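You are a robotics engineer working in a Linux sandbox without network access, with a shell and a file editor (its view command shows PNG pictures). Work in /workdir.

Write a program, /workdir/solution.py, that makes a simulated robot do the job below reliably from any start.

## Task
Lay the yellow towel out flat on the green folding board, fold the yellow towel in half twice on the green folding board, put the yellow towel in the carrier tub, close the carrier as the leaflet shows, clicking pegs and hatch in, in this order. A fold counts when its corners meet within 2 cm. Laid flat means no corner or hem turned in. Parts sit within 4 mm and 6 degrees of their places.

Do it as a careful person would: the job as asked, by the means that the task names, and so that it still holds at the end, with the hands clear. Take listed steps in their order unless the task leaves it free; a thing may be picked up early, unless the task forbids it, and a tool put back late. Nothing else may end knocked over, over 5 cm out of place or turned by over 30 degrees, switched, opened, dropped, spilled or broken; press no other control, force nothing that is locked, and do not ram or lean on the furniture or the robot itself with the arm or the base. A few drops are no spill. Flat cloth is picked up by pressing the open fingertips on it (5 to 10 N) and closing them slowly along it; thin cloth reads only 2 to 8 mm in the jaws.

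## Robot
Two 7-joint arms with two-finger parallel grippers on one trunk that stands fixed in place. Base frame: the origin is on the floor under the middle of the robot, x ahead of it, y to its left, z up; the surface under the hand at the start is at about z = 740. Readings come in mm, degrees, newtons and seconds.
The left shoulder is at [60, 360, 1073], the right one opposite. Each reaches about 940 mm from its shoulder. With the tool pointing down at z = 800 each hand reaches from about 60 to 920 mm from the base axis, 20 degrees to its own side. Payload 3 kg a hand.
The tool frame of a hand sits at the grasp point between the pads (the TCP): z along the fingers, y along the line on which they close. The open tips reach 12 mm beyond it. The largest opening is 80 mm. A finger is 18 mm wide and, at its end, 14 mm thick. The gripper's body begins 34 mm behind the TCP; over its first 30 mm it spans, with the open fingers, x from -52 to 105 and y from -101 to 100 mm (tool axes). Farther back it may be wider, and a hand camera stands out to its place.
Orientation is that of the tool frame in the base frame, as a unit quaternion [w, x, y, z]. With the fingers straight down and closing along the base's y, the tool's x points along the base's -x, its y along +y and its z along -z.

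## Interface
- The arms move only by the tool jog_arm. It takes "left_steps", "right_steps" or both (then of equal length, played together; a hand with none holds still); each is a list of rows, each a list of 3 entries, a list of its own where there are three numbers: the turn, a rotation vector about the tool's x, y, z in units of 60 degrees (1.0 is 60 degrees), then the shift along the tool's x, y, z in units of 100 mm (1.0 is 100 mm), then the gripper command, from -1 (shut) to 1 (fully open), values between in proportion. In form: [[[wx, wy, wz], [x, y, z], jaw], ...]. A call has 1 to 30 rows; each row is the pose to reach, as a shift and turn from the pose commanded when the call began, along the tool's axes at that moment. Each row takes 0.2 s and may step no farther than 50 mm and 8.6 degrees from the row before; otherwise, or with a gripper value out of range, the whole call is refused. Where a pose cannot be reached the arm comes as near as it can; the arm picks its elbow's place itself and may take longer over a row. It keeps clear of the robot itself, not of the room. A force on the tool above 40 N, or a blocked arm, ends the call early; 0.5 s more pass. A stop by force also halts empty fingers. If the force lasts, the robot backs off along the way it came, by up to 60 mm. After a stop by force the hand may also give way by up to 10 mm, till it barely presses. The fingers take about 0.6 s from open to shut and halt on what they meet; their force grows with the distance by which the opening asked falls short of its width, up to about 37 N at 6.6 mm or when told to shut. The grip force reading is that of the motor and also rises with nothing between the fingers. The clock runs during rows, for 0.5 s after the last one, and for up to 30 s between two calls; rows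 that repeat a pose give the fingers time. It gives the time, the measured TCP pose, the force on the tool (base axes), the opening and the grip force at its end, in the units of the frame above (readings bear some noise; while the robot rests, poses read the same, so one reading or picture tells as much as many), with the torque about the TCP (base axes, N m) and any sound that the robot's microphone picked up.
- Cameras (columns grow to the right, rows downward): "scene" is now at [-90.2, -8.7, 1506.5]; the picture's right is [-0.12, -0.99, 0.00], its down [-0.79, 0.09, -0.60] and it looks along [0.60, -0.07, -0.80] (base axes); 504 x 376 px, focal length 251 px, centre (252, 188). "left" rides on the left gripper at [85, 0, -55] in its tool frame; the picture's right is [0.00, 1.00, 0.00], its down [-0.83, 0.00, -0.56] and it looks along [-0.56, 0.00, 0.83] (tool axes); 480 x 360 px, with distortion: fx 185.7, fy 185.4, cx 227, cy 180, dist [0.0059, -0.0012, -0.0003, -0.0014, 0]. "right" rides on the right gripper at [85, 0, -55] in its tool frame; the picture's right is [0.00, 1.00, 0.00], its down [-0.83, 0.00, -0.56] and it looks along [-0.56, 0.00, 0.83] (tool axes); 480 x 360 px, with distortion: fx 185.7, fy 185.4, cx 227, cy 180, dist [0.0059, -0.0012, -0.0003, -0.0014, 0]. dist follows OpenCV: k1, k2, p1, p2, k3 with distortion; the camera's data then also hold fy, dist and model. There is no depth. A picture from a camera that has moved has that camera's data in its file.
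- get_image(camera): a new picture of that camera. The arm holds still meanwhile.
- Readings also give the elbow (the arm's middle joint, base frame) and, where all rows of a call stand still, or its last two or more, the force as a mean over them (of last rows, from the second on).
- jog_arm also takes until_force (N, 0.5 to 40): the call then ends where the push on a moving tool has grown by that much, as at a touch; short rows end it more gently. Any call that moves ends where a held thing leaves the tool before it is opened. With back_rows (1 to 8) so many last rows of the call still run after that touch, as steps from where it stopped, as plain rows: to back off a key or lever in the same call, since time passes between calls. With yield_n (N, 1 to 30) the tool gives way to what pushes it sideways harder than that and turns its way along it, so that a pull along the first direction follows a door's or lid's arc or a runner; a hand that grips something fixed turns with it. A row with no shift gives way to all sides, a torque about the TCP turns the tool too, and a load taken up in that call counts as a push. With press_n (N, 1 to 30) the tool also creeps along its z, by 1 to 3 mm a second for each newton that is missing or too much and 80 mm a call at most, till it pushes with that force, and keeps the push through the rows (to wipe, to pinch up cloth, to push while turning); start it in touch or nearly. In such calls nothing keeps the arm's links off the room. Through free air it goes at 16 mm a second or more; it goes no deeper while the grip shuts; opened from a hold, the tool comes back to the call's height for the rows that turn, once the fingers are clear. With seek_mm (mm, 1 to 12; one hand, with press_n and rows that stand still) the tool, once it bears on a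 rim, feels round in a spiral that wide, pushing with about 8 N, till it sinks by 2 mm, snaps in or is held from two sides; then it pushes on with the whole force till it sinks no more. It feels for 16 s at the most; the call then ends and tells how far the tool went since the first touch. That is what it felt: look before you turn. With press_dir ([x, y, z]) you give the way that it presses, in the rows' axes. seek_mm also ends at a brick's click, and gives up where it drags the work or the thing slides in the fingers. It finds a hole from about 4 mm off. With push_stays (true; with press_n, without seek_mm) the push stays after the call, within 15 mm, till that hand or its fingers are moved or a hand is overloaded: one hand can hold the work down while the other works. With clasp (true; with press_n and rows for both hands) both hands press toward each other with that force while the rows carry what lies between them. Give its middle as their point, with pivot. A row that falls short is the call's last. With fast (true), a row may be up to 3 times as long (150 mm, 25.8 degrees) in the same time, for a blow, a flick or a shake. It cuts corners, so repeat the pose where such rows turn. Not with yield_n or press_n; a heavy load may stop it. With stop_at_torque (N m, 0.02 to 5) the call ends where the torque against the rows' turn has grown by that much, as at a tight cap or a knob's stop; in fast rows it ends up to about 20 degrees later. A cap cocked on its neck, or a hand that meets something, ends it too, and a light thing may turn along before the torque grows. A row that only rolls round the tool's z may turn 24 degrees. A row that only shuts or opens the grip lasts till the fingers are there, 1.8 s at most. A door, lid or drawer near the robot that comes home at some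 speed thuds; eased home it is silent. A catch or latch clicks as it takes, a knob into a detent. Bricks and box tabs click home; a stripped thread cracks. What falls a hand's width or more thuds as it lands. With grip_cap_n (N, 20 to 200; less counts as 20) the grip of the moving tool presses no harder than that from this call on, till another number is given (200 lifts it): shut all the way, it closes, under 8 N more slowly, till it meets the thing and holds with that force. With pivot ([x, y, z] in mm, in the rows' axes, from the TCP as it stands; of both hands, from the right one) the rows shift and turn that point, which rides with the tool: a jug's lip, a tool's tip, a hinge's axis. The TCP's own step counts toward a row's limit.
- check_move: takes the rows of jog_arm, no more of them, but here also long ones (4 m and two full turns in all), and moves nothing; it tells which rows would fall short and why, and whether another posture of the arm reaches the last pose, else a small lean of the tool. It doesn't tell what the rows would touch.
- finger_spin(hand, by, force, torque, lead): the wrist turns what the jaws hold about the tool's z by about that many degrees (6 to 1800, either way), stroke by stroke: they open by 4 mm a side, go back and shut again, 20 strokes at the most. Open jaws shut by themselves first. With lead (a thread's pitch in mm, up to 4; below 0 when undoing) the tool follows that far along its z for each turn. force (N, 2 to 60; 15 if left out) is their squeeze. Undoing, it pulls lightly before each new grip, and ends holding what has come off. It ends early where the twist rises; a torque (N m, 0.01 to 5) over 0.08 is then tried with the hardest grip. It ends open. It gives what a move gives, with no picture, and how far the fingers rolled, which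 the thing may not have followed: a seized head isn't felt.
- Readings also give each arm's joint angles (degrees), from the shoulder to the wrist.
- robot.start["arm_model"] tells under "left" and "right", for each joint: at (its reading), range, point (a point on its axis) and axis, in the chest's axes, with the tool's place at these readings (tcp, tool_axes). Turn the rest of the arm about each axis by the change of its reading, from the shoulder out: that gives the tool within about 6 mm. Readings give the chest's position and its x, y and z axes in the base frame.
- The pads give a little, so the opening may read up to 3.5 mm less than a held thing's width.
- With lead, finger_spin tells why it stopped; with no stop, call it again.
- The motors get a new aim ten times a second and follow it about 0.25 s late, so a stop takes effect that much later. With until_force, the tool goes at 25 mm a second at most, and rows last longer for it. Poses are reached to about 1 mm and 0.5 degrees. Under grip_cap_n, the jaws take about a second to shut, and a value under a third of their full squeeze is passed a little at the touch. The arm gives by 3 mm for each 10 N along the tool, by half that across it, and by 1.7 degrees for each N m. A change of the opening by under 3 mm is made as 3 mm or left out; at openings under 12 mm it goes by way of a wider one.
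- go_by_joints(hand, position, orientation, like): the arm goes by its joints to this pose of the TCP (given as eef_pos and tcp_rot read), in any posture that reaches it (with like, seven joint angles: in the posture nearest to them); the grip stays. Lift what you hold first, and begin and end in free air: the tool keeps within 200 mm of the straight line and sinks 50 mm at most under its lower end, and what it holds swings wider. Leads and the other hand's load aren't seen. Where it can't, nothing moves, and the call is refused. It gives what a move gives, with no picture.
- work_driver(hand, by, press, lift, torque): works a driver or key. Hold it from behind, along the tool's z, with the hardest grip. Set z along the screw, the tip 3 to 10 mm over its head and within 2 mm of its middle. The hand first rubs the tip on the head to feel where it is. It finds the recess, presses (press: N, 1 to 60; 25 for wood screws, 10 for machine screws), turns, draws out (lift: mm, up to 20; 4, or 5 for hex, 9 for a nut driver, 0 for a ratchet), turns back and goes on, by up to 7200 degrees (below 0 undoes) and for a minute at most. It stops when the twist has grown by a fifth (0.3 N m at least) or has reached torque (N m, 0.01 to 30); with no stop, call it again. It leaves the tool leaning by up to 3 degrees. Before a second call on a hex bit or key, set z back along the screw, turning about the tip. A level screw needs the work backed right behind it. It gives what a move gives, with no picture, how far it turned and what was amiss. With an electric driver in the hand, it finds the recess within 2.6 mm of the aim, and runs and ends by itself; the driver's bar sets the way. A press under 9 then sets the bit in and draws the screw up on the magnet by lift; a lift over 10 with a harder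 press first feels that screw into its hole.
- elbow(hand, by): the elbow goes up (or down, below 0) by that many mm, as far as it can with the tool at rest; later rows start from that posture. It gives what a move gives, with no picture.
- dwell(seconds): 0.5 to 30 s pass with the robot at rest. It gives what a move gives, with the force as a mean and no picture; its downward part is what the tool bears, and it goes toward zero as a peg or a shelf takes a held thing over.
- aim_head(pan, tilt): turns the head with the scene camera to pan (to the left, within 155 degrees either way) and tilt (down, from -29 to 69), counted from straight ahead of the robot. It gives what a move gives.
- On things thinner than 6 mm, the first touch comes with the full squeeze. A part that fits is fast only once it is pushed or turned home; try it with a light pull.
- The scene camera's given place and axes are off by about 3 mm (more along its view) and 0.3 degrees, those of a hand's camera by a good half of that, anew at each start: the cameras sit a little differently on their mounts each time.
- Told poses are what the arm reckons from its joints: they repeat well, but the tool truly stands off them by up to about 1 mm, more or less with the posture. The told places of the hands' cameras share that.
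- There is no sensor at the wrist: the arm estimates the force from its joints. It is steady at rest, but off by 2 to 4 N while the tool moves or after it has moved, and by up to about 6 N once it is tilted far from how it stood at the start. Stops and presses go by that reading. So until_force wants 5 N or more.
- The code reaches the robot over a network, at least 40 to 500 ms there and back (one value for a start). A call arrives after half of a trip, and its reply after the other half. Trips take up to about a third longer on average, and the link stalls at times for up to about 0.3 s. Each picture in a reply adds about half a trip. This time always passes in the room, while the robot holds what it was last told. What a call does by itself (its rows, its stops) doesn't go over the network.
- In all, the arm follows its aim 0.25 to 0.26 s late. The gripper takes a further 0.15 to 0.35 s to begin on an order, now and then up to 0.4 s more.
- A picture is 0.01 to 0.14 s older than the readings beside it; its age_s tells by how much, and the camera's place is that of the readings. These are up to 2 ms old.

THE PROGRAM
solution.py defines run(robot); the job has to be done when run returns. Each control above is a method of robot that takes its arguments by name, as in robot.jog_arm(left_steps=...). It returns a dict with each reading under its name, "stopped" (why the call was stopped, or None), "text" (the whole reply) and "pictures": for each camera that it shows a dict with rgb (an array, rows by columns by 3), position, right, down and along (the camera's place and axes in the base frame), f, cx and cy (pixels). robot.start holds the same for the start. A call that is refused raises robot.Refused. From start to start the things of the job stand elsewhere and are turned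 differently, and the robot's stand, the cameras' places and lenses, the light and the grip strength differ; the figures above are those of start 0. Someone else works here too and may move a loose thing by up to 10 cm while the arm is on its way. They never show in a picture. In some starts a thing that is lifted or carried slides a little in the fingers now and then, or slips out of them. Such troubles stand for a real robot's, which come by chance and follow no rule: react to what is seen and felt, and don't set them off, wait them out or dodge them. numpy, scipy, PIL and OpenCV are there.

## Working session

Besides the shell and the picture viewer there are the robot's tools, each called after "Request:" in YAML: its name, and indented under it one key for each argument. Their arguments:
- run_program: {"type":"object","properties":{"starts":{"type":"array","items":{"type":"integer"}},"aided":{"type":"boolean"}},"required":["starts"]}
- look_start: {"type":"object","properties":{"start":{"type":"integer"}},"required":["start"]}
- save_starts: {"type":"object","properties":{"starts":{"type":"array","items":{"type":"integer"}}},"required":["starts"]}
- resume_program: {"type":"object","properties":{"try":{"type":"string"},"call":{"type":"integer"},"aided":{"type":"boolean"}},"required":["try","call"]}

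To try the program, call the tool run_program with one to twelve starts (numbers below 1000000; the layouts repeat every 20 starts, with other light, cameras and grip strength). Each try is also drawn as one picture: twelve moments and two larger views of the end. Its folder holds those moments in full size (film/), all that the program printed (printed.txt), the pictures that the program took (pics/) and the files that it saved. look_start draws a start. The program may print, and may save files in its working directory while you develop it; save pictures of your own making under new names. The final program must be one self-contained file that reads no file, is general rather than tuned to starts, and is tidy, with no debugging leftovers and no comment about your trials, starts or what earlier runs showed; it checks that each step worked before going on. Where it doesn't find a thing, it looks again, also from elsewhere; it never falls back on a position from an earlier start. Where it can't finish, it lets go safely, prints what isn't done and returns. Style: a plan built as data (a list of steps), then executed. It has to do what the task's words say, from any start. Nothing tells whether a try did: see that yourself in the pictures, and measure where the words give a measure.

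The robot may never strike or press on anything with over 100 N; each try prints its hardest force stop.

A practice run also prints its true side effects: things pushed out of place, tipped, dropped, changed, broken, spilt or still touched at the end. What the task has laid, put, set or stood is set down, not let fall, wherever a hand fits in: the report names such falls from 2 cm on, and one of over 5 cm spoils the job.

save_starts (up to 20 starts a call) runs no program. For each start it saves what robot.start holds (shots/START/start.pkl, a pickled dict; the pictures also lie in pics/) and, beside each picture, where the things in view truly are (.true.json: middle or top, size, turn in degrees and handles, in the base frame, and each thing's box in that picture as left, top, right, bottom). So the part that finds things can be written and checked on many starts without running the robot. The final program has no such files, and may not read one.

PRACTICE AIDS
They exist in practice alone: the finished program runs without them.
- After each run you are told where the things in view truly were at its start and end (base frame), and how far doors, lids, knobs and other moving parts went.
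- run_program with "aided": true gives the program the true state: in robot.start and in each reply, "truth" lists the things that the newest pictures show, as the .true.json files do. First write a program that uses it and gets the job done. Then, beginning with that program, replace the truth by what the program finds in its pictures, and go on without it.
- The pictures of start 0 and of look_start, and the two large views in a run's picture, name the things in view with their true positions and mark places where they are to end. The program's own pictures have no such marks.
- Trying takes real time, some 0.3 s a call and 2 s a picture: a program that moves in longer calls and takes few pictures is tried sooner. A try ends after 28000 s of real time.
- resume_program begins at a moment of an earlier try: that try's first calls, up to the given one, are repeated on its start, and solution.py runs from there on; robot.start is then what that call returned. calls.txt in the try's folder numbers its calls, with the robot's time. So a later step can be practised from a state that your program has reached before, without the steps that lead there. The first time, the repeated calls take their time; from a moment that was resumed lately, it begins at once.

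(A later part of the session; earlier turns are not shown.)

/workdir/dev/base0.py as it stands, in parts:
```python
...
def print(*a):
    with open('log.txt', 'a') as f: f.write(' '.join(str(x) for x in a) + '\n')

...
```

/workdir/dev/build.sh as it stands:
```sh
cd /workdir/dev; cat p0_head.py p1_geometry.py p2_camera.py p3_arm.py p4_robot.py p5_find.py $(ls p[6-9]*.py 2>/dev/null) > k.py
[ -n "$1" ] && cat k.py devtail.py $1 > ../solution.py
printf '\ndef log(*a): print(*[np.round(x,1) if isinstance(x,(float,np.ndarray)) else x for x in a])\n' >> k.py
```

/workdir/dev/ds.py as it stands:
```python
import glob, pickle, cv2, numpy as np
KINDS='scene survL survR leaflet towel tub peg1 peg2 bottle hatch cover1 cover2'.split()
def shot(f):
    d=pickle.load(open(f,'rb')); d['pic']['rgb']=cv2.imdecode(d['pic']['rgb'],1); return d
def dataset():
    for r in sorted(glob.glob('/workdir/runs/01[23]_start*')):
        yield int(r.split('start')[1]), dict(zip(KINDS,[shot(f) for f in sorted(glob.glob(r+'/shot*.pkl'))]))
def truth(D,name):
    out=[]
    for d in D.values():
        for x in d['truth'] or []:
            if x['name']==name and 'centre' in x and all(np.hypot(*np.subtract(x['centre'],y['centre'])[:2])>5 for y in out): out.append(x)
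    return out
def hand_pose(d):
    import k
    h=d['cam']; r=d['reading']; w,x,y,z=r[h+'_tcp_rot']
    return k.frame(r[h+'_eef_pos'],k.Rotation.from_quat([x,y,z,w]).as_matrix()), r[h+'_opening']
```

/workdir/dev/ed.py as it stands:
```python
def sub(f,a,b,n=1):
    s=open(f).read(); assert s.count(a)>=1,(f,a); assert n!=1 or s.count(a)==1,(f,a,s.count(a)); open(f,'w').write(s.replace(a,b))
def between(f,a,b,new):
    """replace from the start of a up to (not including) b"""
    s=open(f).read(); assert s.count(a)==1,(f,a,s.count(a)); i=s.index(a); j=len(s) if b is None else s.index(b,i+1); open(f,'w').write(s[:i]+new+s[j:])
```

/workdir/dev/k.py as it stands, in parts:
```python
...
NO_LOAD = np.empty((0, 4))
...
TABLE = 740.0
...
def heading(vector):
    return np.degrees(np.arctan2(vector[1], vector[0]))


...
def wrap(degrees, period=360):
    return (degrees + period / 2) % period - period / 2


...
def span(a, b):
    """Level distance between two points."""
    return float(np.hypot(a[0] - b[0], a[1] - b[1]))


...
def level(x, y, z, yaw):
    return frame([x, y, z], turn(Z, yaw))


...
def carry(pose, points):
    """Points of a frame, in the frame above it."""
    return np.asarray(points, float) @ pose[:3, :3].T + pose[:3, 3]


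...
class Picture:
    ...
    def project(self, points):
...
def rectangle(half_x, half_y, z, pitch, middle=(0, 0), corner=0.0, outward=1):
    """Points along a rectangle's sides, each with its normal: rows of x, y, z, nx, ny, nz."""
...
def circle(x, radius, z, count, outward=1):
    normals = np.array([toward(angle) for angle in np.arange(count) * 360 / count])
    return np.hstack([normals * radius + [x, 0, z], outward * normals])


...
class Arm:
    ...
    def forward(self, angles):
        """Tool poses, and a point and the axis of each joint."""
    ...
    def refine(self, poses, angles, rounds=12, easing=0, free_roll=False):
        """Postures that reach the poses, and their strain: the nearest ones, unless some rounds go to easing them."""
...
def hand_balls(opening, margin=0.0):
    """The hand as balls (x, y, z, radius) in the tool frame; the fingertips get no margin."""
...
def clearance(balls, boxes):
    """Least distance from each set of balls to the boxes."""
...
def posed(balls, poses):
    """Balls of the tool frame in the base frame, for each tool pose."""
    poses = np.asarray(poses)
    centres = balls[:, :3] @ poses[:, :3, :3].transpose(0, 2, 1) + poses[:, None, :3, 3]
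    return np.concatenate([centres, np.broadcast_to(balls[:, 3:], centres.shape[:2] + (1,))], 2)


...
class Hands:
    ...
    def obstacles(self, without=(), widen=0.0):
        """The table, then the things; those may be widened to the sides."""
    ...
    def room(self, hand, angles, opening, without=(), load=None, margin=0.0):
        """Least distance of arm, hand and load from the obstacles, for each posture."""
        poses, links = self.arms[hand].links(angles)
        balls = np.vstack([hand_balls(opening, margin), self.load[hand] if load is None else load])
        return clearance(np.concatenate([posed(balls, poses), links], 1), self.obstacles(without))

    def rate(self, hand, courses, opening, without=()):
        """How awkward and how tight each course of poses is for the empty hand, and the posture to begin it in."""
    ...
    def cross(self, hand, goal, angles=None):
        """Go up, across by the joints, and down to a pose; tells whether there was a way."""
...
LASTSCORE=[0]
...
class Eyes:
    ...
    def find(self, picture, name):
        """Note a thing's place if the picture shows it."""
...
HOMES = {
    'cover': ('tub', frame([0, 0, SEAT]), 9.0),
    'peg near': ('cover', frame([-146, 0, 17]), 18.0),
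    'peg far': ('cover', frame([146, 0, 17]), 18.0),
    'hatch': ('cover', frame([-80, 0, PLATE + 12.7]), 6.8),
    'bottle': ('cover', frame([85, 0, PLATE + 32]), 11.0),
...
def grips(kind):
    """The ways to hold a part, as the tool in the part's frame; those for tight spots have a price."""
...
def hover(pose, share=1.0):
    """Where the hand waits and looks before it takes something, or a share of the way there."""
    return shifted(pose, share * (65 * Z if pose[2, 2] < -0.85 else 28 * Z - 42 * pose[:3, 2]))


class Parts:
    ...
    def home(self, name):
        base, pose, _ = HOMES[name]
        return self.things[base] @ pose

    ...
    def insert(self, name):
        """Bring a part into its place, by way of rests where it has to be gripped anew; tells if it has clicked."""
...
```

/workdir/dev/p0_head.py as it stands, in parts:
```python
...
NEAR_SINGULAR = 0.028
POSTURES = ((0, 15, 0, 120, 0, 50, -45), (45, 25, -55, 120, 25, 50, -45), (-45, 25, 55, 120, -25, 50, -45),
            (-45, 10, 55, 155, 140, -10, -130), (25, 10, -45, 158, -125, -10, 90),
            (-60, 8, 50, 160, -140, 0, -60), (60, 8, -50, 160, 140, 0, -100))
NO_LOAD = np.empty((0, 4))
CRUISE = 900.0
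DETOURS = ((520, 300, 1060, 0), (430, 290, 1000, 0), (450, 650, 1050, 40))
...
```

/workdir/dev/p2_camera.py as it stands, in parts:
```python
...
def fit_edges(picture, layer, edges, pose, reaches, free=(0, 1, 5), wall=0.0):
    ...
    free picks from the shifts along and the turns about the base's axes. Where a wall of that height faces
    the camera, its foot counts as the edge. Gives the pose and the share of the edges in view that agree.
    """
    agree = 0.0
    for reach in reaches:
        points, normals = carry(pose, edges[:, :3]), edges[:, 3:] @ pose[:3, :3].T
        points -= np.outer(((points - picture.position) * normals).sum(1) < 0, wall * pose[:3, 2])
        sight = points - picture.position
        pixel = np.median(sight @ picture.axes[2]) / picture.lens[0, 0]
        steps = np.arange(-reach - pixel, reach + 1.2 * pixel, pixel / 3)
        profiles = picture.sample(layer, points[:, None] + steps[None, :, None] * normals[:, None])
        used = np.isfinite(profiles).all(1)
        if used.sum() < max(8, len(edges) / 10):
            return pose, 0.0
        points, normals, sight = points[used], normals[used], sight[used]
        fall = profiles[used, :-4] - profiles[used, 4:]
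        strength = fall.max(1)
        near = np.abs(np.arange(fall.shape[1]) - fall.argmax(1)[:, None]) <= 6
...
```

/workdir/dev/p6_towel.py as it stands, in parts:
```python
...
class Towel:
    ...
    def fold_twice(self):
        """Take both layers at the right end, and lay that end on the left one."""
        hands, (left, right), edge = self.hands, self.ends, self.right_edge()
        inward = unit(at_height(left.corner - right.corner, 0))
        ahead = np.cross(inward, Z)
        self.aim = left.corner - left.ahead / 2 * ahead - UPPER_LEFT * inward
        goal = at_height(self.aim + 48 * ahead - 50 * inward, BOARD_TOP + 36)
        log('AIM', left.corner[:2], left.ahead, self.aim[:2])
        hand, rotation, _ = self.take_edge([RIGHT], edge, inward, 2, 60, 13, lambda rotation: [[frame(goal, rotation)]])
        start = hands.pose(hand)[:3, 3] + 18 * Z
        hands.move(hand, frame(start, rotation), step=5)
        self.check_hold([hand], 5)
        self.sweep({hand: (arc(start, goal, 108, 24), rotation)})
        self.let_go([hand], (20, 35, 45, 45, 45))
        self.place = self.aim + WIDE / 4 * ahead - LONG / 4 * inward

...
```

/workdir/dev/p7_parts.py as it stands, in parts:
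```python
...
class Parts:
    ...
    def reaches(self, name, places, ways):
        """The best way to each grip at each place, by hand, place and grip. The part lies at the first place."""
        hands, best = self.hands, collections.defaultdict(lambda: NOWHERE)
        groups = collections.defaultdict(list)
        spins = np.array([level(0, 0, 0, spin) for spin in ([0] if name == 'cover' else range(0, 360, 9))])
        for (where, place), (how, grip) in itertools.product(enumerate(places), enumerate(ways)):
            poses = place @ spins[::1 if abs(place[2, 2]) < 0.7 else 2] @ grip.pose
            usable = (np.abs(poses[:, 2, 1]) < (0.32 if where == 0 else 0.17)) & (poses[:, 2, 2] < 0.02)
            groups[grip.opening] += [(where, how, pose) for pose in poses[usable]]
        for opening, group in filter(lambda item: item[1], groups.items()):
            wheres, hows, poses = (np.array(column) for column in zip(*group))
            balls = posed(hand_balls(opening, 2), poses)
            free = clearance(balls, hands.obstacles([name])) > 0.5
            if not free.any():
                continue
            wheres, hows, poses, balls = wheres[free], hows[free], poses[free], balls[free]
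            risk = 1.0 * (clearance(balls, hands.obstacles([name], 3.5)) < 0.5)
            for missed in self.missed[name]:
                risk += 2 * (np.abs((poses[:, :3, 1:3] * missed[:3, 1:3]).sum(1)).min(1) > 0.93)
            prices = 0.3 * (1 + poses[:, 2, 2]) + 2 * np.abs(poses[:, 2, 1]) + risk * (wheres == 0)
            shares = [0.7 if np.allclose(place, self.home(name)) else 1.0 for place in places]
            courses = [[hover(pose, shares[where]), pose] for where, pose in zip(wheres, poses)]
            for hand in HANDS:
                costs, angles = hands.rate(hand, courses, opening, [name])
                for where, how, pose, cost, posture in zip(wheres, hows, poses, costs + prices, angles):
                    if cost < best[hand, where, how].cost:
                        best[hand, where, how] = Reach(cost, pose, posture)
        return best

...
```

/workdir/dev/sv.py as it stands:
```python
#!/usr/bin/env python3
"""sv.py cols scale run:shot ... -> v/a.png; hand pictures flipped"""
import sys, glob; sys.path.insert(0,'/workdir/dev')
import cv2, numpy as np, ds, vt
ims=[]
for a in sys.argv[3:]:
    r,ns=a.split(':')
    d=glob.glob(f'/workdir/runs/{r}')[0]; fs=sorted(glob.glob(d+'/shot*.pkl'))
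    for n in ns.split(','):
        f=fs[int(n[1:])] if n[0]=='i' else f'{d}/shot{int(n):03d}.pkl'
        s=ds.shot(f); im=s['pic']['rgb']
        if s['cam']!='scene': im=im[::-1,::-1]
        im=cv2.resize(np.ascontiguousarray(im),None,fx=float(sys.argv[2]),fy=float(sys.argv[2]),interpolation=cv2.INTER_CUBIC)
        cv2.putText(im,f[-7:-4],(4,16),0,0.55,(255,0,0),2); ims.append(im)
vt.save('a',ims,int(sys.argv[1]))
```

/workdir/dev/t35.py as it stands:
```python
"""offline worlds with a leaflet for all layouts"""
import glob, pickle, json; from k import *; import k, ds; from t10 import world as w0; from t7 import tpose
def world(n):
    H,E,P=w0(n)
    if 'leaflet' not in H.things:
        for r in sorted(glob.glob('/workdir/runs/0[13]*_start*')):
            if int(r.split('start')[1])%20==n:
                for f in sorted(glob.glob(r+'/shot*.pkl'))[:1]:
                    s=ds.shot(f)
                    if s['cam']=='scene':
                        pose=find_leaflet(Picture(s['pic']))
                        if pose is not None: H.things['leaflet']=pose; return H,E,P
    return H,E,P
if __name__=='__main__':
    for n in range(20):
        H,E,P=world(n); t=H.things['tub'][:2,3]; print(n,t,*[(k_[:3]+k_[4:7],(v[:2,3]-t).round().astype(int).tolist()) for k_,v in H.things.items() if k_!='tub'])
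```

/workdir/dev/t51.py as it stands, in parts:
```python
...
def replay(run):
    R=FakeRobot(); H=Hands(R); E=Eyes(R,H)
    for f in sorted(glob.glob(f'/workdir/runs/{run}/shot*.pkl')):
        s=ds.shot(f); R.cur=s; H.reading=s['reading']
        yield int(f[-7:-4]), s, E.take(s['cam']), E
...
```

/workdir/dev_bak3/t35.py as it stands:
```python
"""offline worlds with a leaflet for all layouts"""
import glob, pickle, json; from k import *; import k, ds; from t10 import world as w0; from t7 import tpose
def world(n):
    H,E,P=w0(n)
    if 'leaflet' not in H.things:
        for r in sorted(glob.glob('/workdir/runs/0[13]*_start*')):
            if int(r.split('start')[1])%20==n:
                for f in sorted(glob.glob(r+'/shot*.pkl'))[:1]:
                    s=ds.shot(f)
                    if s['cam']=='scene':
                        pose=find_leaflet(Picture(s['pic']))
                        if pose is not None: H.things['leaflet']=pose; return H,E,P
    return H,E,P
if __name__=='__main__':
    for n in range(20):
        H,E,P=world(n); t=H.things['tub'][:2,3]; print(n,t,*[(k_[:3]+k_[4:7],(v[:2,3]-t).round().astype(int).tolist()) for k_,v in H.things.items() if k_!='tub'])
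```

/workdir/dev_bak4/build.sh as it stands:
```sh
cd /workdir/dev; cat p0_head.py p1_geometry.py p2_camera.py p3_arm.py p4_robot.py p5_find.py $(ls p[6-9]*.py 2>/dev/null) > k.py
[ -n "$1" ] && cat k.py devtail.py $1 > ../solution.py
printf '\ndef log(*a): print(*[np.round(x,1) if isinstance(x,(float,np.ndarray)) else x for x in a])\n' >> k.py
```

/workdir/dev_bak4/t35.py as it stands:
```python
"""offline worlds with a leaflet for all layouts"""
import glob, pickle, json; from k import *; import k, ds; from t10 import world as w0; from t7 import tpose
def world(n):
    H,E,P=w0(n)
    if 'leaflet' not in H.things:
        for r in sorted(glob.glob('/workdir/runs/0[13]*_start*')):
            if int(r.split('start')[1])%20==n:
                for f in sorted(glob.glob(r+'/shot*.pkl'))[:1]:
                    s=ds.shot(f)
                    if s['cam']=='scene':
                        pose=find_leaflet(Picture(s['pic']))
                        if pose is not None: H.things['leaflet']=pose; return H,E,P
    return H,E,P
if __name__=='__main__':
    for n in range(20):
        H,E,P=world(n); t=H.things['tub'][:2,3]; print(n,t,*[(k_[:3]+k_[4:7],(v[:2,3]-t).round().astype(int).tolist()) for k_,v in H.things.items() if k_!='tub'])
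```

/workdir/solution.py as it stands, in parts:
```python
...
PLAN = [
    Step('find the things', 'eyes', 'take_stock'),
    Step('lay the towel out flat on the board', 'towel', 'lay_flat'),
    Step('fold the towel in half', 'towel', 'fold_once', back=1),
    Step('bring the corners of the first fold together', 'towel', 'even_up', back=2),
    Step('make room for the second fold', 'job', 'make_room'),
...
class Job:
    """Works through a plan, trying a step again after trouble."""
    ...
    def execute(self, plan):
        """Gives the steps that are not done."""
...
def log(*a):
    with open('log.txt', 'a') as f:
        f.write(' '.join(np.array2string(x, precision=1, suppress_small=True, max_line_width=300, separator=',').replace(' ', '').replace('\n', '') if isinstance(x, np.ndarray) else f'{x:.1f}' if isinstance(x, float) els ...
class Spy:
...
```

```bash
cd /workdir/dev && cat > t62.py <<'E'
from t35 import *
import k, sys; k.log=lambda *a:None
def sig(A,q):
    T,p,a=A.forward(q); J=np.concatenate([np.cross(a,T[:,None,:3,3]-p)/1000,a],2)
    return np.linalg.svd(J,compute_uv=False)[:,-1]
rng=np.random.default_rng(0)
print(sorted(collections.Counter(tuple(world(n)[0].things['tub'][:2,3].round().astype(int).tolist()) for n in range(20)).items()))
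H,E,P=world(0)
for x,y in ((302,328),(302,428),(302,378),(352,378),(352,428),(402,428),(452,378),(452,428)):
    H.things={}; P.things=H.things; H.things['tub']=level(x+146,y,TABLE,0); H.things['cover']=P.home('cover'); home=P.home('peg near'); print(x,y)
    ways=[g for g in grips('peg') if g.fits and not g.price]
    poses=np.array([home@level(0,0,0,s)@g.pose for g in ways for s in range(0,360,9)])
    poses=poses[(np.abs(poses[:,2,1])<0.17)&(clearance(posed(hand_balls(40,2),poses),H.obstacles())>0.5)]
    for hand in HANDS:
        A=H.arms[hand]; costs,ang=H.rate(hand,[[hover(p,0.7),p] for p in poses],40); i=costs.argmin()
        N=250; PP=np.repeat(poses,N,0)
        q=rng.uniform(A.low,A.high,(len(PP),7)); q[:,3]=rng.uniform(60,165,len(PP)); q[:,1]=rng.uniform(-30,80,len(PP))
        up=PP.copy(); up[:,2,3]+=45
        q,c=A.refine(up,q,30); ok=np.isfinite(c); q,c,PP,up=q[ok],c[ok],PP[ok],up[ok]; q0=q
        print('  ',hand[0],len(poses),'planner %.1f'%costs[i],ang[i].round().astype(int).tolist())
        if not len(q): continue
        for lift in (30,15,0):
            up[:,2,3]=PP[:,2,3]+lift; q,c2=A.refine(up,q); c=np.maximum(c,c2)
            c=c+np.where(H.room(hand,q,40,(),NO_LOAD)<0,np.inf,0)
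        shown=[]
        for i in np.argsort(c):
            if c[i]<5 and all(np.abs(q0[i]-s).max()>70 for s in shown) and len(shown)<3:
                shown.append(q0[i]); print('        %.1f'%c[i],q0[i].round().astype(int).tolist(),q[i].round().astype(int).tolist(),'%.3f'%sig(A,q[i:i+1])[0],'z',PP[i][:3,2].round(2),'x',PP[i][:3,0].round(1))
E
python3 t62.py
```

```text
[((448, 228), 1), ((448, 278), 1), ((448, 328), 3), ((448, 428), 1), ((498, 228), 2), ((498, 278), 1), ((498, 328), 1), ((498, 378), 1), ((548, 228), 1), ((548, 278), 3), ((548, 428), 2), ((598, 378), 1), ((598, 428), 2)]
302 328
   l 9 planner 4.7 [-84, -14, 80, 159, -144, -25, -36]
        3.0 [-84, -14, 81, 159, -144, -24, -36] [-121, -13, 115, 161, -131, -16, -54] 0.037 z [ 0.1 -0.  -1. ] x [ 1.  -0.   0.1]
        3.5 [96, 11, -98, 158, -152, -23, -27] [55, 12, -61, 160, -135, -15, -49] 0.037 z [ 0.1 -0.  -1. ] x [ 1.  -0.   0.1]
        3.9 [-77, 23, 101, 162, 127, -30, 72] [-50, 15, 74, 164, 118, -18, 85] 0.039 z [ 0.1 -0.  -1. ] x [ 1.  -0.   0.1]
   r 9 planner inf [74, 45, 1, 83, -27, 53, -80]
302 428
   l 9 planner 3.5 [-58, -7, 24, 164, -142, -15, -70]
        3.0 [-114, -14, 85, 158, -141, -26, -64] [-148, -14, 116, 161, -126, -17, -83] 0.040 z [ 0.1 -0.  -1. ] x [ 1.  -0.   0.1]
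        3.1 [-100, 18, 97, 159, 138, -26, 34] [-70, 15, 68, 161, 127, -17, 49] 0.042 z [ 0.1 -0.  -1. ] x [ 1.  -0.   0.1]
        3.3 [69, -12, -76, 159, 149, -21, 21] [114, -10, -117, 161, 134, -12, 41] 0.028 z [ 0.1 -0.  -1. ] x [ 1.  -0.   0.1]
   r 9 planner inf [80, 80, -10, 33, -10, 78, -91]
302 378
   l 9 planner 3.4 [36, -10, -31, 164, 154, -14, 29]
        3.1 [-97, -15, 79, 160, -140, -25, -54] [-133, -13, 113, 162, -127, -16, -71] 0.036 z [ 0.1 -0.  -1. ] x [ 1.  -0.   0.1]
        3.2 [84, 14, -100, 159, -144, -25, -50] [45, 12, -65, 162, -129, -16, -68] 0.036 z [ 0.1 -0.  -1. ] x [ 1.  -0.   0.1]
        3.4 [-92, 18, 101, 161, 136, -26, 50] [-59, 13, 70, 163, 125, -16, 64] 0.037 z [ 0.1 -0.  -1. ] x [ 1.  -0.   0.1]
   r 9 planner inf [75, 56, 1, 64, -24, 61, -83]
352 378
   l 9 planner 4.0 [42, -9, -37, 162, 143, -6, -148]
        2.3 [-66, 14, 72, 149, 148, -27, 34] [-45, 18, 53, 152, 133, -20, 51] 0.062 z [ 0.1 -0.  -1. ] x [ 1.  -0.   0.1]
        2.6 [-117, -18, 102, 151, -139, -29, -51] [-138, -20, 121, 153, -126, -22, -66] 0.062 z [ 0.1 -0.  -1. ] x [ 1.  -0.   0.1]
        2.6 [44, -8, -42, 161, 151, -7, 22] [53, 3, -46, 162, 144, 5, 34] 0.065 z [ 0.3 -0.1 -0.9] x [ 0.9 -0.1  0.3]
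   r 9 planner inf [72, 60, 1, 57, -24, 62, -87]
        1.1 [43, 77, 63, 50, -65, 78, -92] [44, 81, 61, 49, -66, 75, -92] 0.062 z [ 0.1 -0.  -1. ] x [ 1.  -0.   0.1]
        2.0 [-132, -70, -134, 51, -48, 72, -95] [-131, -74, -136, 50, -49, 69, -95] 0.062 z [ 0.1 -0.  -1. ] x [ 1.  -0.   0.1]
352 428
   l 9 planner 2.2 [40, -8, -45, 161, 143, -7, 31]
        2.1 [50, 14, -76, 151, -141, -25, -60] [25, 16, -53, 155, -123, -18, -82] 0.046 z [ 0.1 -0.  -1. ] x [ 1.  -0.   0.1]
        2.3 [-86, 20, 85, 153, 133, -27, 40] [-63, 19, 62, 155, 121, -19, 55] 0.051 z [ 0.1 -0.  -1. ] x [ 1.  -0.   0.1]
        2.4 [41, -8, -47, 160, 146, -7, 26] [50, 5, -51, 162, 139, 6, 40] 0.067 z [ 0.3 -0.  -0.9] x [ 0.9 -0.   0.3]
   r 9 planner inf [76, 86, -11, 33, -9, 82, -95]
402 428
   l 9 planner 1.6 [-69, 14, 66, 145, 145, -20, 27]
        1.3 [21, 9, -43, 145, -147, -20, -52] [-5, 14, -21, 149, -126, -12, -78] 0.032 z [ 0.2 -0.  -1. ] x [ 1.  -0.   0.2]
        1.4 [-67, 13, 64, 145, 146, -20, 25] [-41, 15, 40, 148, 131, -12, 44] 0.042 z [ 0.2 -0.  -1. ] x [ 1.  -0.   0.2]
        1.7 [-119, 77, 89, 160, -88, 75, -139] [-116, 76, 80, 159, -96, 71, -137] 0.172 z [ 0.1 -0.  -1. ] x [ 1.  -0.   0.1]
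   r 9 planner inf [74, 76, -11, 33, -9, 77, -97]
452 378
   l 9 planner 1.3 [-30, 9, 37, 144, 142, -12, 42]
        0.9 [-102, 70, 88, 153, -85, 69, -130] [-99, 70, 79, 152, -92, 66, -128] 0.181 z [ 0.1 -0.  -1. ] x [ 1.  -0.   0.1]
        1.0 [78, -66, -92, 153, -83, 66, -130] [82, -67, -101, 152, -91, 63, -128] 0.175 z [ 0.1 -0.  -1. ] x [ 1.  -0.   0.1]
        1.1 [-17, 9, 2, 144, -141, -12, -62] [-39, 17, 23, 144, -141, -4, -65] 0.068 z [ 0.3 -0.1 -0.9] x [ 0.9 -0.1  0.3]
   r 9 planner 2.3 [74, 67, -18, 49, -1, 55, -120]
        0.7 [71, 66, -12, 49, -8, 55, 62] [70, 72, -12, 46, -7, 53, 63] 0.047 z [ 0.3  0.1 -0.9] x [-0.9 -0.1 -0.3]
        0.7 [72, 67, -14, 49, -5, 55, -119] [72, 72, -14, 46, -5, 53, -118] 0.047 z [ 0.3  0.1 -0.9] x [0.9 0.1 0.3]
        1.6 [44, 78, 58, 44, -78, 72, -103] [45, 83, 56, 41, -79, 69, -103] 0.044 z [ 0.3  0.1 -0.9] x [0.9 0.1 0.3]
452 428
   l 9 planner 1.1 [-54, 12, 51, 142, 142, -13, 32]
        0.8 [-109, 63, 87, 152, -81, 63, -139] [-104, 64, 78, 151, -89, 60, -136] 0.171 z [ 0.1 -0.  -1. ] x [ 1.  -0.   0.1]
        0.9 [-32, 10, 8, 142, -139, -14, -72] [-50, 19, 25, 143, -137, -5, -79] 0.067 z [ 0.3 -0.1 -0.9] x [ 0.9 -0.1  0.3]
        0.9 [71, -65, -93, 152, -82, 65, -138] [76, -66, -101, 151, -90, 61, -136] 0.175 z [ 0.1 -0.  -1. ] x [ 1.  -0.   0.1]
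   r 9 planner inf [68, 94, -10, 33, -9, 87, -103]
```

```bash
cd /workdir/dev && python3 - <<'E'
from ed import *
between('p0_head.py','POSTURES =','NO_LOAD','''POSTURES = ((0, 15, 0, 120, 0, 50, -45), (45, 25, -55, 120, 25, 50, -45), (-45, 25, 55, 120, -25, 50, -45),
            (-45, 10, 55, 155, 140, -10, -130), (25, 10, -45, 158, -125, -10, 90), (-25, 75, 60, 55, -65, 75, -90),
            (-60, 8, 50, 160, -140, 0, -60), (60, 8, -50, 160, 140, 0, -100), (-94, -14, 85, 159, -142, -25, -50),
            (-85, 19, 99, 160, 134, -27, 50))
''')
sub('p7_parts.py',"courses = [[hover(pose, shares[where]), pose] for","courses = [[hover(pose, shares[where]), hover(pose, 0.35), pose] for")
sub('t62.py',"[hover(p,0.7),p]","[hover(p,0.7),hover(p,0.35),p]")
sub('t62.py',"N=250","N=1")
E
sh build.sh; python3 t62.py | grep -v '^        '; python3 t61.py 0 18 8 7 12 2
```

```text
[((448, 228), 1), ((448, 278), 1), ((448, 328), 3), ((448, 428), 1), ((498, 228), 2), ((498, 278), 1), ((498, 328), 1), ((498, 378), 1), ((548, 228), 1), ((548, 278), 3), ((548, 428), 2), ((598, 378), 1), ((598, 428), 2)]
302 328
   l 9 planner 4.7 [-84, -14, 80, 159, -144, -25, -36]
   r 9 planner inf [74, 45, 1, 83, -27, 53, -80]
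302 428
   l 9 planner 3.7 [-111, 14, 105, 159, 144, -22, 27]
   r 9 planner inf [80, 80, -10, 33, -10, 78, -91]
302 378
   l 9 planner 4.8 [-105, 12, 113, 161, 144, -21, 41]
   r 9 planner inf [75, 56, 1, 64, -24, 61, -83]
352 378
   l 9 planner 2.9 [-74, 13, 80, 152, 145, -24, 38]
   r 9 planner 2.9 [46, 73, 52, 51, -54, 75, -94]
352 428
   l 9 planner 2.2 [40, -8, -45, 161, 143, -7, 31]
   r 9 planner inf [76, 86, -11, 33, -9, 82, -95]
402 428
   l 9 planner 1.6 [-69, 14, 66, 145, 145, -20, 27]
   r 9 planner inf [74, 76, -11, 33, -9, 77, -97]
452 378
   l 9 planner 1.3 [-30, 9, 37, 144, 142, -12, 42]
   r 9 planner 2.3 [74, 67, -18, 49, -1, 55, -120]
452 428
   l 9 planner 1.1 [-18, 9, -4, 142, -141, -13, -58]
   r 9 planner inf [68, 94, -10, 33, -9, 87, -103]
0 left [302. 328.] cost 4.7 z [ 0.1 -0.  -1. ] x [ 1.  -0.   0.1] grip [5. 0. 7.]
     45 [-84, -14, 81, 159, -144, -24, -36] 2.9 0.044 apart 797 room 13.4
     20 [-105, -12, 101, 160, -140, -19, -41] 2.8 0.039 apart 802 room 10.1
     0 [-122, -13, 116, 161, -131, -15, -53] 2.9 0.037 apart 809 room 2.8
    rises [(172, 856), (139, 890), (189, 890)]
18 left [352. 378.] cost 2.9 z [ 0.1 -0.  -1. ] x [ 1.  -0.   0.1] grip [5.  0.  7.4]
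     45 [-73, 13, 80, 152, 145, -24, 38] 2.1 0.047 apart 761 room 12.9
     20 [-58, 14, 66, 153, 136, -20, 48] 1.7 0.050 apart 747 room 12.3
     0 [-45, 15, 54, 155, 128, -16, 59] 1.6 0.044 apart 734 room 5.5
    rises [(170, 857), (136, 891), (242, 874), (178, 908)]
8 left [302. 428.] cost 3.7 z [ 0.1 -0.  -1. ] x [ 1.  -0.   0.1] grip [5.  0.  7.4]
     45 [-110, 14, 105, 159, 144, -22, 27] 2.9 0.044 apart 803 room 12.9
     20 [-89, 11, 84, 160, 141, -16, 31] 2.7 0.034 apart 798 room 12.3
     0 [-68, 10, 65, 162, 132, -12, 44] 2.9 0.028 apart 780 room 5.5
    rises [(170, 857), (140, 891), (244, 874)]
7 left [402. 428.] cost 1.6 z [ 0.2 -0.  -1. ] x [ 1.  -0.   0.2] grip [5.  0.  8.1]
     45 [-69, 14, 65, 145, 145, -20, 27] 1.4 0.056 apart 834 room 11.9
     20 [-55, 15, 53, 147, 136, -16, 37] 1.0 0.052 apart 819 room 11.9
     0 [-42, 15, 41, 148, 129, -12, 46] 1.1 0.040 apart 807 room 5.5
    rises [(168, 858), (115, 892), (165, 926), (214, 875), (208, 909)]
12 left [452. 378.] cost 1.3 z [ 0.3 -0.  -0.9] x [ 0.9 -0.   0.3] grip [5.  0.  8.9]
     45 [-30, 9, 36, 144, 142, -11, 42] 1.3 0.032 apart 777 room 10.7
     20 [-2, 11, 10, 145, 137, -6, 49] 1.2 0.033 apart 768 room 10.7
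     0 [9, 14, -2, 144, 142, -3, 44] 0.8 0.055 apart 775 room 5.6
    rises [(165, 858), (105, 892), (263, 875), (511, 909), (545, 943), (579, 977), (613, 1011), (647, 1045), (681, 1079)]
2 left [452. 428.] cost 1.1 z [ 0.3 -0.  -0.9] x [ 0.9 -0.   0.3] grip [5.  0.  8.9]
     45 [-18, 9, -4, 142, -141, -13, -58] 1.1 0.037 apart 935 room 10.7
     20 [-35, 13, 12, 143, -138, -8, -64] 0.9 0.043 apart 936 room 10.7
     0 [-42, 17, 19, 143, -140, -4, -63] 0.7 0.065 apart 937 room 5.6
    rises [(165, 858), (92, 892), (131, 926), (528, 926), (562, 960), (596, 994), (630, 1028), (664, 1062), (698, 1096)]
```

```bash
cd /workdir/dev && cat d9.py; cat st2.sh lg.sh; cat old_p6_straddle.txt | sed -n '/def draw/,/def check_stowed/p'; grep -n "TUB_ROOM" old_p6_straddle.txt
```

```text
def run(robot):
    import os; global VARIANT
    n = int(os.getcwd().split('start')[-1].split('/')[0])
    VARIANT = ((0, 0.5, 62, 0), (2, 0.5, 62, 0), (0, 0.5, 78, 0), (2, 0.5, 78, 0))[n % 4]; log('VARIANT', VARIANT)
    robot = Spy(robot); job = Job(robot)
    left = job.execute(PLAN[:9])
    log('END', robot.n, robot.last['time'], [s.words for s in left])
#!/bin/bash
for d in /workdir/runs/$1_start*; do echo "== $(basename $d) $(grep VARIANT $d/log.txt) $(grep TRUE2 $d/log.txt | sed 's/.*T-B//' | head -4| tr '\n' ' ')"; grep -E "TROUBLE|TRUE4|STOW|TOP|^== put" $d/log.txt | awk '/^== put/{p=1;print "  --";next} p==1&&/TRUE4/{p=2;next} {print}' | sed 's/TRUE4 //; s/TOP.*miss/   miss/' | cut -c1-${2:-110}; done
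#!/bin/bash
# lg.sh RUN [pattern]: the non-motion lines of the logs
for d in /workdir/runs/$1*; do echo "== $(basename $d)"; grep -v -e '^#' $d/log.txt | grep -v -e "${2:-^THING}" | cut -c1-${3:-220}; done
9:TUB_ROOM = 76.0
368:        draw = max(TUB_ROOM + SHAPES['tub'][0][1][1] + carry(np.linalg.inv(self.things['tub']), left.corner)[1], 0)
```

```bash
cd /workdir/dev && diff old_p6_straddle.txt p6_towel.py | grep '^<' | cut -c3-
```

```text
HIDDEN_AHEAD, UPPER_AHEAD, UPPER_LEFT = -7.0, 4.0, 11.0
TUB_ROOM = 76.0
        hidden = HIDDEN_AHEAD if depths[strip].max() - edge < WIDE / 2 + 10 else -26.0
        start = at_height(point + 16 * out, BOARD_TOP + 2 * LAYER + TIP)
        way = proper - point - 37 * out
    def take_edge(self, hands, edge, inward, layers, wide, most, ends, force=7):
        """Grasp all layers at an edge; ends gives, for a way of facing, the poses that the hand has to reach next."""
        leans = (0, -8, 8)
        turns = [tool(heading(inward) + side, lean) for lean in leans for side in (-90, 90)]
        options = [self.end_poses(edge, inward, rotation, layers, wide, most) for rotation in turns]
        courses = [[shifted(rows[0][0], 50 * Z), *(shifted(rows[at][0], 4 * Z) for at in (0, -1)), *ends(rotation)]
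                   for rows, rotation in zip(options, turns)]
        hand, number, angles = self.hands.choose(hands, courses, 40, np.repeat(np.abs(leans), 2) / 5)
        rows = options[number]
        self.hands.travel(hand, courses[number][0], angles, wide)
        self.press({hand: rows[0][0]}, force)
        self.gather({hand: [(shifted(pose, sunk), opening) for pose, opening in rows[1:]]}, force)
        return hand, turns[number]
        for _ in range(6):
            aheads = [-end.ahead * (abs(end.ahead) > 9) for end in ends]
            across = 0 if aheads[1] else UPPER_LEFT - ends[1].inside
        """Take both layers at the right end, draw the towel clear of the tub, and lay that end on the left one."""
        draw = max(TUB_ROOM + SHAPES['tub'][0][1][1] + carry(np.linalg.inv(self.things['tub']), left.corner)[1], 0)
        hand, rotation = self.take_edge([RIGHT], edge, inward, 2, 60, 13, lambda rotation: [
            frame(at_height(edge + way * inward, BOARD_TOP + 36), rotation) for way in (30 - draw, LONG - 57 - draw)])
        start -= (draw + 8) * inward
        hands.move(hand, frame(start, rotation), step=8)
        self.check_hold([hand], 5)
        self.place = left.corner - draw * inward
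        shape = self.look(2, hands=[LEFT], whole=False)
        left = shape.end(0, WHITE_HEM, BOARD_TOP + 18)
        hands.park(LEFT)
        corner = left.corner - 7 * inward
        self.aim = corner + (UPPER_AHEAD - left.ahead) * shape.ahead
        log('AIM', draw, left.corner[:2], left.ahead, self.aim[:2])
        goal = at_height(corner + 58 * np.cross(inward, Z) - 50 * inward, BOARD_TOP + 36)
        self.place = self.aim + WIDE / 4 * shape.ahead - LONG / 4 * inward
        """Slide the upper layers till their corners lie just inside the lowest, as the next grasp draws them out."""
            if moved_whole or np.linalg.norm(miss) < 4 + 1.5 * attempt:
    def straddle(self, hand, pose, inward):
        """Shut the jaws along the bare board on both sides of a corner, moving out if a finger lands on cloth."""
        for back in (0, 4, 8):
            self.hands.move(hand, shifted(pose, 22 * Z - back * inward), step=14)
            self.press({hand: shifted(pose, -back * inward)}, 5)
            log('LAND', back, (self.hands.pose(hand) - pose)[2, 3])
            if (self.hands.pose(hand) - pose)[2, 3] < 1.6:
                break
        pose = shifted(self.hands.pose(hand), 0.5 * Z)
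        self.hands.follow({hand: [(pose, opening) for opening in [*np.arange(OPEN - 3.5, 0, -3.5), 0, 0, 0, 0]]})

        """Take all four layers across their corners, and draw the hanging towel out on the floor of the tub."""
        along = unit(shape.corners[1] - shape.corners[0])
        inward = unit(along + np.cross(Z, along))
        point = at_height(shape.corners[0] + 24 * inward, BOARD_TOP + TIP)
        held = unit(at_height(point - shape.centre, 0))
        hang = ((point - shape.corners) @ held).max()
        courses, choices = [], lattice((0, 180), (0, -10, 10, -20, 20), (-90, 90))
        for facing, lean, spin in choices:
            rotation = tool(heading(inward) + facing, lean)
            quarter = turn(Z, heading(tub[:, 0]) + spin - heading(np.cross(Z, along)))
            take = frame(point + TIP * rotation[:, 2] * [-1, -1, 0] + 9 * abs(rotation[2, 0]) * Z, rotation)
            end = at_height(tub[:3, 3] + quarter @ (take[:3, 3] - shape.centre), TABLE + 37)
            top = at_height(end - (hang - 10) * quarter @ held, TABLE + TIP + 12 + hang)
            courses.append([shifted(take, 50 * Z), shifted(take, 5 * Z), frame(top + 50 * Z, quarter @ rotation),
                            frame(end + 50 * Z, quarter @ rotation)])
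        hand, number, angles = hands.choose(HANDS, courses, OPEN, np.abs(choices[:, 1]) / 10)
        above, take, top, end = (shifted(pose, -lift * Z) for pose, lift in zip(courses[number], (0, 5, 50, 50)))
        hands.travel(hand, above, angles, OPEN)
        self.straddle(hand, take, inward)
        log('STOW', held, hang, top[:3, 3], end[:3, 3], hand, take[:3, 2] * 100)
        self.check_hold([hand], 6)
        hands.move(hand, *(shifted(start, -share * hang * held + up * (hang + 70) * Z)
                           for share, up in ((0.05, 0.15), (0.3, 0.45), (0.55, 0.75), (0.7, 1))), step=15)
        self.check_hold([hand], 1.5)
        rotation, top, end = top[:3, :3], top[:3, 3], end[:3, 3]
        touched = top + 0.25 * at_height(end - top, 0) - 0.2 * hang * Z
        self.sweep({hand: ([*np.linspace(top, touched, 6)[1:],
                            *lay(touched, at_height(end - touched, 0), (touched - end)[2], 14)], rotation)})
```

```bash
cd /workdir/dev && cat > d6.py <<'E'
def run(robot):
    import os; global VARIANT
    n = int(os.getcwd().split('start')[-1].split('/')[0])
    VARIANT = ((0, 0.2, 62, 0), (0, 0.32, 62, 0), (0, 0.2, 62, 40), (0, 0.32, 62, 40))[n % 4]; log('VARIANT', VARIANT)
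    robot = Spy(robot); job = Job(robot)
    left = job.execute(PLAN)
    if left and len(left) > 6:
        log('NOT DONE', left[0].words); left = job.execute(PLAN[-6:])
    log('END', robot.n, robot.last['time'], [s.words for s in left])
    print(len(left), 'steps left')
E
sed -i 's/self.aim + 48 \* ahead/self.aim + 52 * ahead/' p6_towel.py; sh build.sh d6.py; python3 -c "import ast;ast.parse(open('../solution.py').read())"; cat > t63.py <<'E'
from t51 import *
import sys
print(open('t51.py').read()[:1500])
E
python3 t63.py
```

```text
import sys, glob, re; sys.path.insert(0,'/workdir/dev')
import numpy as np, ds, pickle
import k
from k import *
class FakeRobot:
    def __init__(s): s.start=pickle.load(open('/workdir/shots/0/start.pkl','rb'))
    def get_image(s,camera): return {'pictures':{camera:s.cur['pic']}}
def replay(run):
    R=FakeRobot(); H=Hands(R); E=Eyes(R,H)
    for f in sorted(glob.glob(f'/workdir/runs/{run}/shot*.pkl')):
        s=ds.shot(f); R.cur=s; H.reading=s['reading']
        yield int(f[-7:-4]), s, E.take(s['cam']), E
if __name__=='__main__':
    for run in sorted(glob.glob('/workdir/runs/'+sys.argv[1]+'*')):
        run=run.split('/')[-1]; out=[]; T={}
        for i,(n,s,pic,E) in enumerate(replay(run)):
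            for t in s['truth'] or []:
                if 'centre' in t and 'block' in t['name']: T[t['name']]=t
            got=''
            for name in ['leaflet', 'peg-block', 'bottle-block', *list(HOMES)[1:],'board','tub','cover']:
                got+=name[0].upper() if E.find(pic,name) else '-'
            out.append(got)
            if i==2: break
        print(run,out,{k:np.round(v[:3,3]).astype(int).tolist() for k,v in E.things.items() if 'block' in k or k=='hatch'},[(k,t['centre']) for k,t in T.items()])
```

```bash
cd /workdir/dev && cat > t63.py <<'E'
from t51 import *
k.log=lambda *a:None
for run in sorted(glob.glob('/workdir/runs/'+sys.argv[1]+'*')):
    run=run.split('/')[-1]; T={}; errs=[]; first=[]
    for i,(n,s,pic,E) in enumerate(replay(run)):
        for t in s['truth'] or []:
            if 'centre' in t and 'block' in t['name']: T[t['name'].replace(' ','-')]=t
        if i<3:
            first.append(''.join(name[0].upper() if E.find(pic,name) else '-' for name in ['leaflet','board','tub',*HOMES,'peg-block','bottle-block']))
        else:
            for b in ('peg-block','bottle-block'):
                if b in E.things and b in T and span(pic.position,T[b]['centre'])<260:
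                    old=E.things[b]
                    if E.find(pic,b): errs.append((round(span(E.things[b][:3,3],T[b]['centre']),1),round(abs(wrap(heading(E.things[b][:,0])-T[b]['yaw'],180))),n,b[0]))
                    E.things[b]=old
    print(run,first,len(errs),sorted(errs)[::-1][:5],flush=True)
E
python3 t63.py 037
```

```text
037_start40 ['LBTC--HBPB', 'L-T-PP-BPB', 'L-TCPPHBPB'] 23 [(6.8, 0, 155, 'p'), (5.9, 0, 198, 'p'), (5.6, 0, 205, 'p'), (5.4, 1, 211, 'p'), (5.2, 0, 170, 'p')]
037_start42 ['LBTC--HBPB', 'LBT-PPHBPB', 'LB-CPPHBPB'] 22 [(9.1, 3, 130, 'b'), (7.4, 3, 132, 'b'), (7.1, 0, 171, 'p'), (6.8, 0, 223, 'p'), (6.7, 0, 259, 'p')]
037_start45 ['LBTC--HBP-', 'LBT---HBP-', 'LB-C--HBPB'] 24 [(7.0, 0, 174, 'p'), (6.9, 0, 128, 'p'), (6.7, 1, 168, 'p'), (6.6, 1, 222, 'p'), (6.6, 1, 180, 'p')]
037_start47 ['L-TCPPHBP-', 'LBT-P-H-P-', 'LB-CP-HBP-'] 8 [(3.8, 2, 133, 'p'), (3.8, 0, 154, 'p'), (3.0, 0, 157, 'p'), (2.9, 1, 203, 'p'), (2.8, 1, 180, 'p')]
037_start48 ['LBTC--HBPB', 'LBT-PPHBPB', 'LB-CP-HBPB'] 18 [(6.5, 1, 164, 'p'), (5.0, 1, 193, 'p'), (4.4, 1, 185, 'p'), (4.0, 3, 104, 'b'), (3.9, 3, 102, 'b')]Traceback (most recent call last):
  File "/workdir/dev/t63.py", line 14, in <module>
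    if E.find(pic,b): errs.append((round(span(E.things[b][:3,3],T[b]['centre']),1),round(abs(wrap(heading(E.things[b][:,0])-T[b]['yaw'],180))),n,b[0]))
       ~~~~~~^^^^^^^
  File "/workdir/dev/k.py", line 954, in find
    pose = find_block(picture, name, known)
  File "/workdir/dev/k.py", line 826, in find_block
    return best_fit([fit_edges(picture, wood, edges, guess, (12, 6), wall=top)
                     ~~~~~~~~~^^^^^^^^^^^^^^^^^^^^^^^^^^^^^^^^^^^^^^^^^^^^^^^^
  File "/workdir/dev/k.py", line 311, in fit_edges
    profiles = picture.sample(layer, points[:, None] + steps[None, :, None] * normals[:, None])
  File "/workdir/dev/k.py", line 202, in sample
    return cv2.remap(np.where(self.seen, layer, np.nan).astype(np.float32), pixels[..., 0], pixels[..., 1],
           ~~~~~~~~~^^^^^^^^^^^^^^^^^^^^^^^^^^^^^^^^^^^^^^^^^^^^^^^^^^^^^^^^^^^^^^^^^^^^^^^^^^^^^^^^^^^^^^^
                     cv2.INTER_LINEAR, borderValue=np.nan)
                     ^^^^^^^^^^^^^^^^^^^^^^^^^^^^^^^^^^^^^
cv2.error: OpenCV(4.12.0) /io/opencv/modules/imgproc/src/imgwarp.cpp:1703: error: (-215:Assertion failed) !_map1.empty() in function 'remap'
```

```bash
cd /workdir/dev && python3 - <<'E'
from ed import *
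sub('p2_camera.py',"        pixel = np.median(sight @ picture.axes[2]) / picture.lens[0, 0]\n","        pixel = max(np.median(sight @ picture.axes[2]), 40) / picture.lens[0, 0]\n")
sub('t63.py',"    print(run,first,len(errs),sorted(errs)[::-1][:5],flush=True)","    print(run,first,len(errs),'survey',[round(span(E.things[b][:3,3],T[b]['centre']),1) for b in T if b in E.things],'median',np.median([e[0] for e in errs]),sorted(errs)[::-1][:4],flush=True)")
E
sh build.sh; python3 t63.py 037; python3 - <<'E'
import sys; sys.path.insert(0,'/workdir/dev')
import ds
s=ds.shot('/workdir/runs/037_start45/shot174.pkl'); print([t for t in s['truth'] if 'block' in t['name']])
E
python3 sv.py 3 1 037_start45:174 037_start45:128 037_start42:130
```

```text
037_start40 ['LBTC--HBPB', 'L-T-PP-BPB', 'L-TCPPHBPB'] 23 survey [2.4, 1.5] median 1.1 [(6.8, 0, 155, 'p'), (5.9, 0, 198, 'p'), (5.6, 0, 205, 'p'), (5.4, 1, 211, 'p')]
037_start42 ['LBTC--HBPB', 'LBT-PPHBPB', 'LB-CPPHBPB'] 22 survey [3.0, 2.6] median 3.55 [(9.1, 3, 130, 'b'), (7.4, 3, 132, 'b'), (7.1, 0, 171, 'p'), (6.8, 0, 223, 'p')]
037_start45 ['LBTC--HBP-', 'LBT---HBP-', 'LB-C--HBPB'] 24 survey [0.7, 3.2] median 1.45 [(7.0, 0, 174, 'p'), (6.9, 0, 128, 'p'), (6.7, 1, 168, 'p'), (6.6, 1, 222, 'p')]
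037_start47 ['L-TCPPHBP-', 'LBT-P-H-P-', 'LB-CP-HBP-'] 8 survey [2.2] median 2.8499999999999996 [(3.8, 2, 133, 'p'), (3.8, 0, 154, 'p'), (3.0, 0, 157, 'p'), (2.9, 1, 203, 'p')]
037_start48 ['LBTC--HBPB', 'LBT-PPHBPB', 'LB-CP-HBPB'] 18 survey [17.0, 2.7] median 2.75 [(6.5, 1, 164, 'p'), (5.0, 1, 193, 'p'), (4.4, 1, 185, 'p'), (4.0, 3, 104, 'b')]
037_start49 ['LBTCPPHBPB', 'LBT-PP-BPB', 'LBTCPPHBPB'] 30 survey [2.8, 3.2] median 2.7 [(8.5, 2, 179, 'p'), (4.5, 1, 184, 'p'), (4.0, 1, 174, 'p'), (3.7, 0, 199, 'p')]
037_start52 ['LBTC--H-PB', 'LBT-PPH-PB', 'LBTCP-HBPB'] 22 survey [0.9, 2.6] median 0.75 [(380.7, 0, 229, 'p'), (5.0, 0, 165, 'p'), (4.0, 0, 136, 'p'), (2.0, 1, 233, 'b')]
037_start53 ['LBTCPPHBPB', 'LBT-PP--PB', 'LBTCPPHBPB'] 24 survey [0.8, 2.0] median 1.9 [(8.8, 0, 293, 'p'), (7.0, 1, 193, 'p'), (6.8, 1, 234, 'p'), (6.7, 1, 187, 'p')]
037_start55 ['LBTC--HBPB', 'LBT-PP-BP-', 'LBTCPPHBPB'] 27 survey [1.1, 0.9] median 1.5 [(32.4, 4, 317, 'p'), (18.9, 2, 391, 'p'), (13.8, 2, 279, 'p'), (5.6, 6, 183, 'p')]
037_start56 ['LBTCPPHBPB', 'LBT-PP-BPB', 'LBTCPPHBPB'] 41 survey [1.6, 1.1] median 1.5 [(27.8, 4, 420, 'p'), (27.7, 4, 428, 'p'), (26.4, 4, 453, 'p'), (16.9, 3, 407, 'p')]
037_start57 ['LBTCP-HBPB', 'LBT-PP-BPB', 'LBTCPPHBPB'] 17 survey [2.4, 2.5] median 2.1 [(410.0, 0, 190, 'p'), (409.8, 0, 195, 'p'), (4.5, 1, 221, 'p'), (3.6, 0, 336, 'b')]
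037_start58 ['LBTCP-HBP-', 'LBT-PPHBPB', 'LB-CPPHBPB'] 13 survey [2.8, 2.8] median 2.1 [(483.0, 45, 155, 'p'), (5.8, 0, 181, 'p'), (4.8, 1, 152, 'p'), (2.5, 0, 321, 'b')]
[{'name': 'peg block', 'centre': [785.0, 313.0, 751.0], 'size': [100.0, 56.0, 22.0], 'yaw': -90.0, 'tilt': 0, 'foot_top_z': [740.0, 762.0]}]
```

View /workdir/v/a.png

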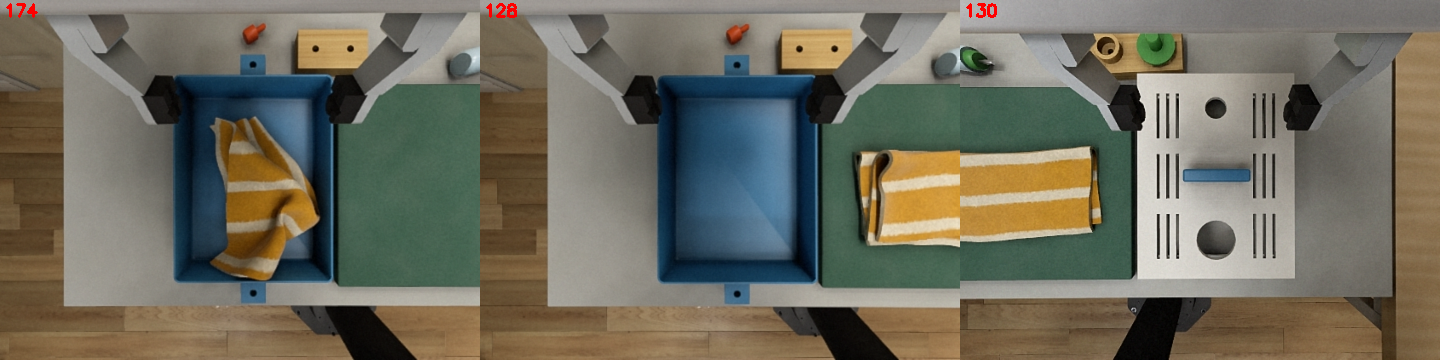

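```bash
cd /workdir/dev && cat > t64.py <<'E'
from t51 import *
k.log=lambda *a:None
ims=[]
for run,want in (('037_start52',229),('037_start57',190),('037_start58',155),('037_start55',317),('037_start56',420),('037_start56',407)):
    for i,(n,s,pic,E) in enumerate(replay(run)):
        if i<3:
            for name in ['leaflet','board','tub','cover','peg-block','bottle-block']: E.find(pic,name)
        if n==want:
            E.find(pic,'peg-block'); im=np.ascontiguousarray(s['pic']['rgb'][...,::-1])
            for p in pic.project(carry(E.things['peg-block'],rectangle(50,28,22,6)[:,:3])): cv2.circle(im,tuple(p.astype(int)),1,(255,0,255),-1)
            print(run,n,E.things['peg-block'][:3,3].round(),LASTSCORE,[t['centre'] for t in s['truth'] if t['name']=='peg block']); ims.append(im); break
cv2.imwrite('/workdir/v/a.png',np.vstack([np.hstack(ims[:3]),np.hstack(ims[3:])]))
E
python3 t64.py
```

```text
037_start52 229 [ 811. -117.  740.] [0.6571428571428571] [[785.0, 263.0, 751.0]]
037_start57 190 [ 631. -197.  740.] [0.7037037037037037] [[635.0, 213.0, 751.0]]
037_start58 155 [ 729. -218.  740.] [0.625] [[685.0, 263.0, 751.0]]
037_start55 317 [667. 111. 740.] [0.6538461538461539] [[635.0, 113.0, 751.0]]
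037_start56 420 [713. 113. 740.] [0.8846153846153846] [[685.0, 113.0, 751.0]]
037_start56 407 [702. 111. 740.] [0.7297297297297297] [[685.0, 113.0, 751.0]]
```

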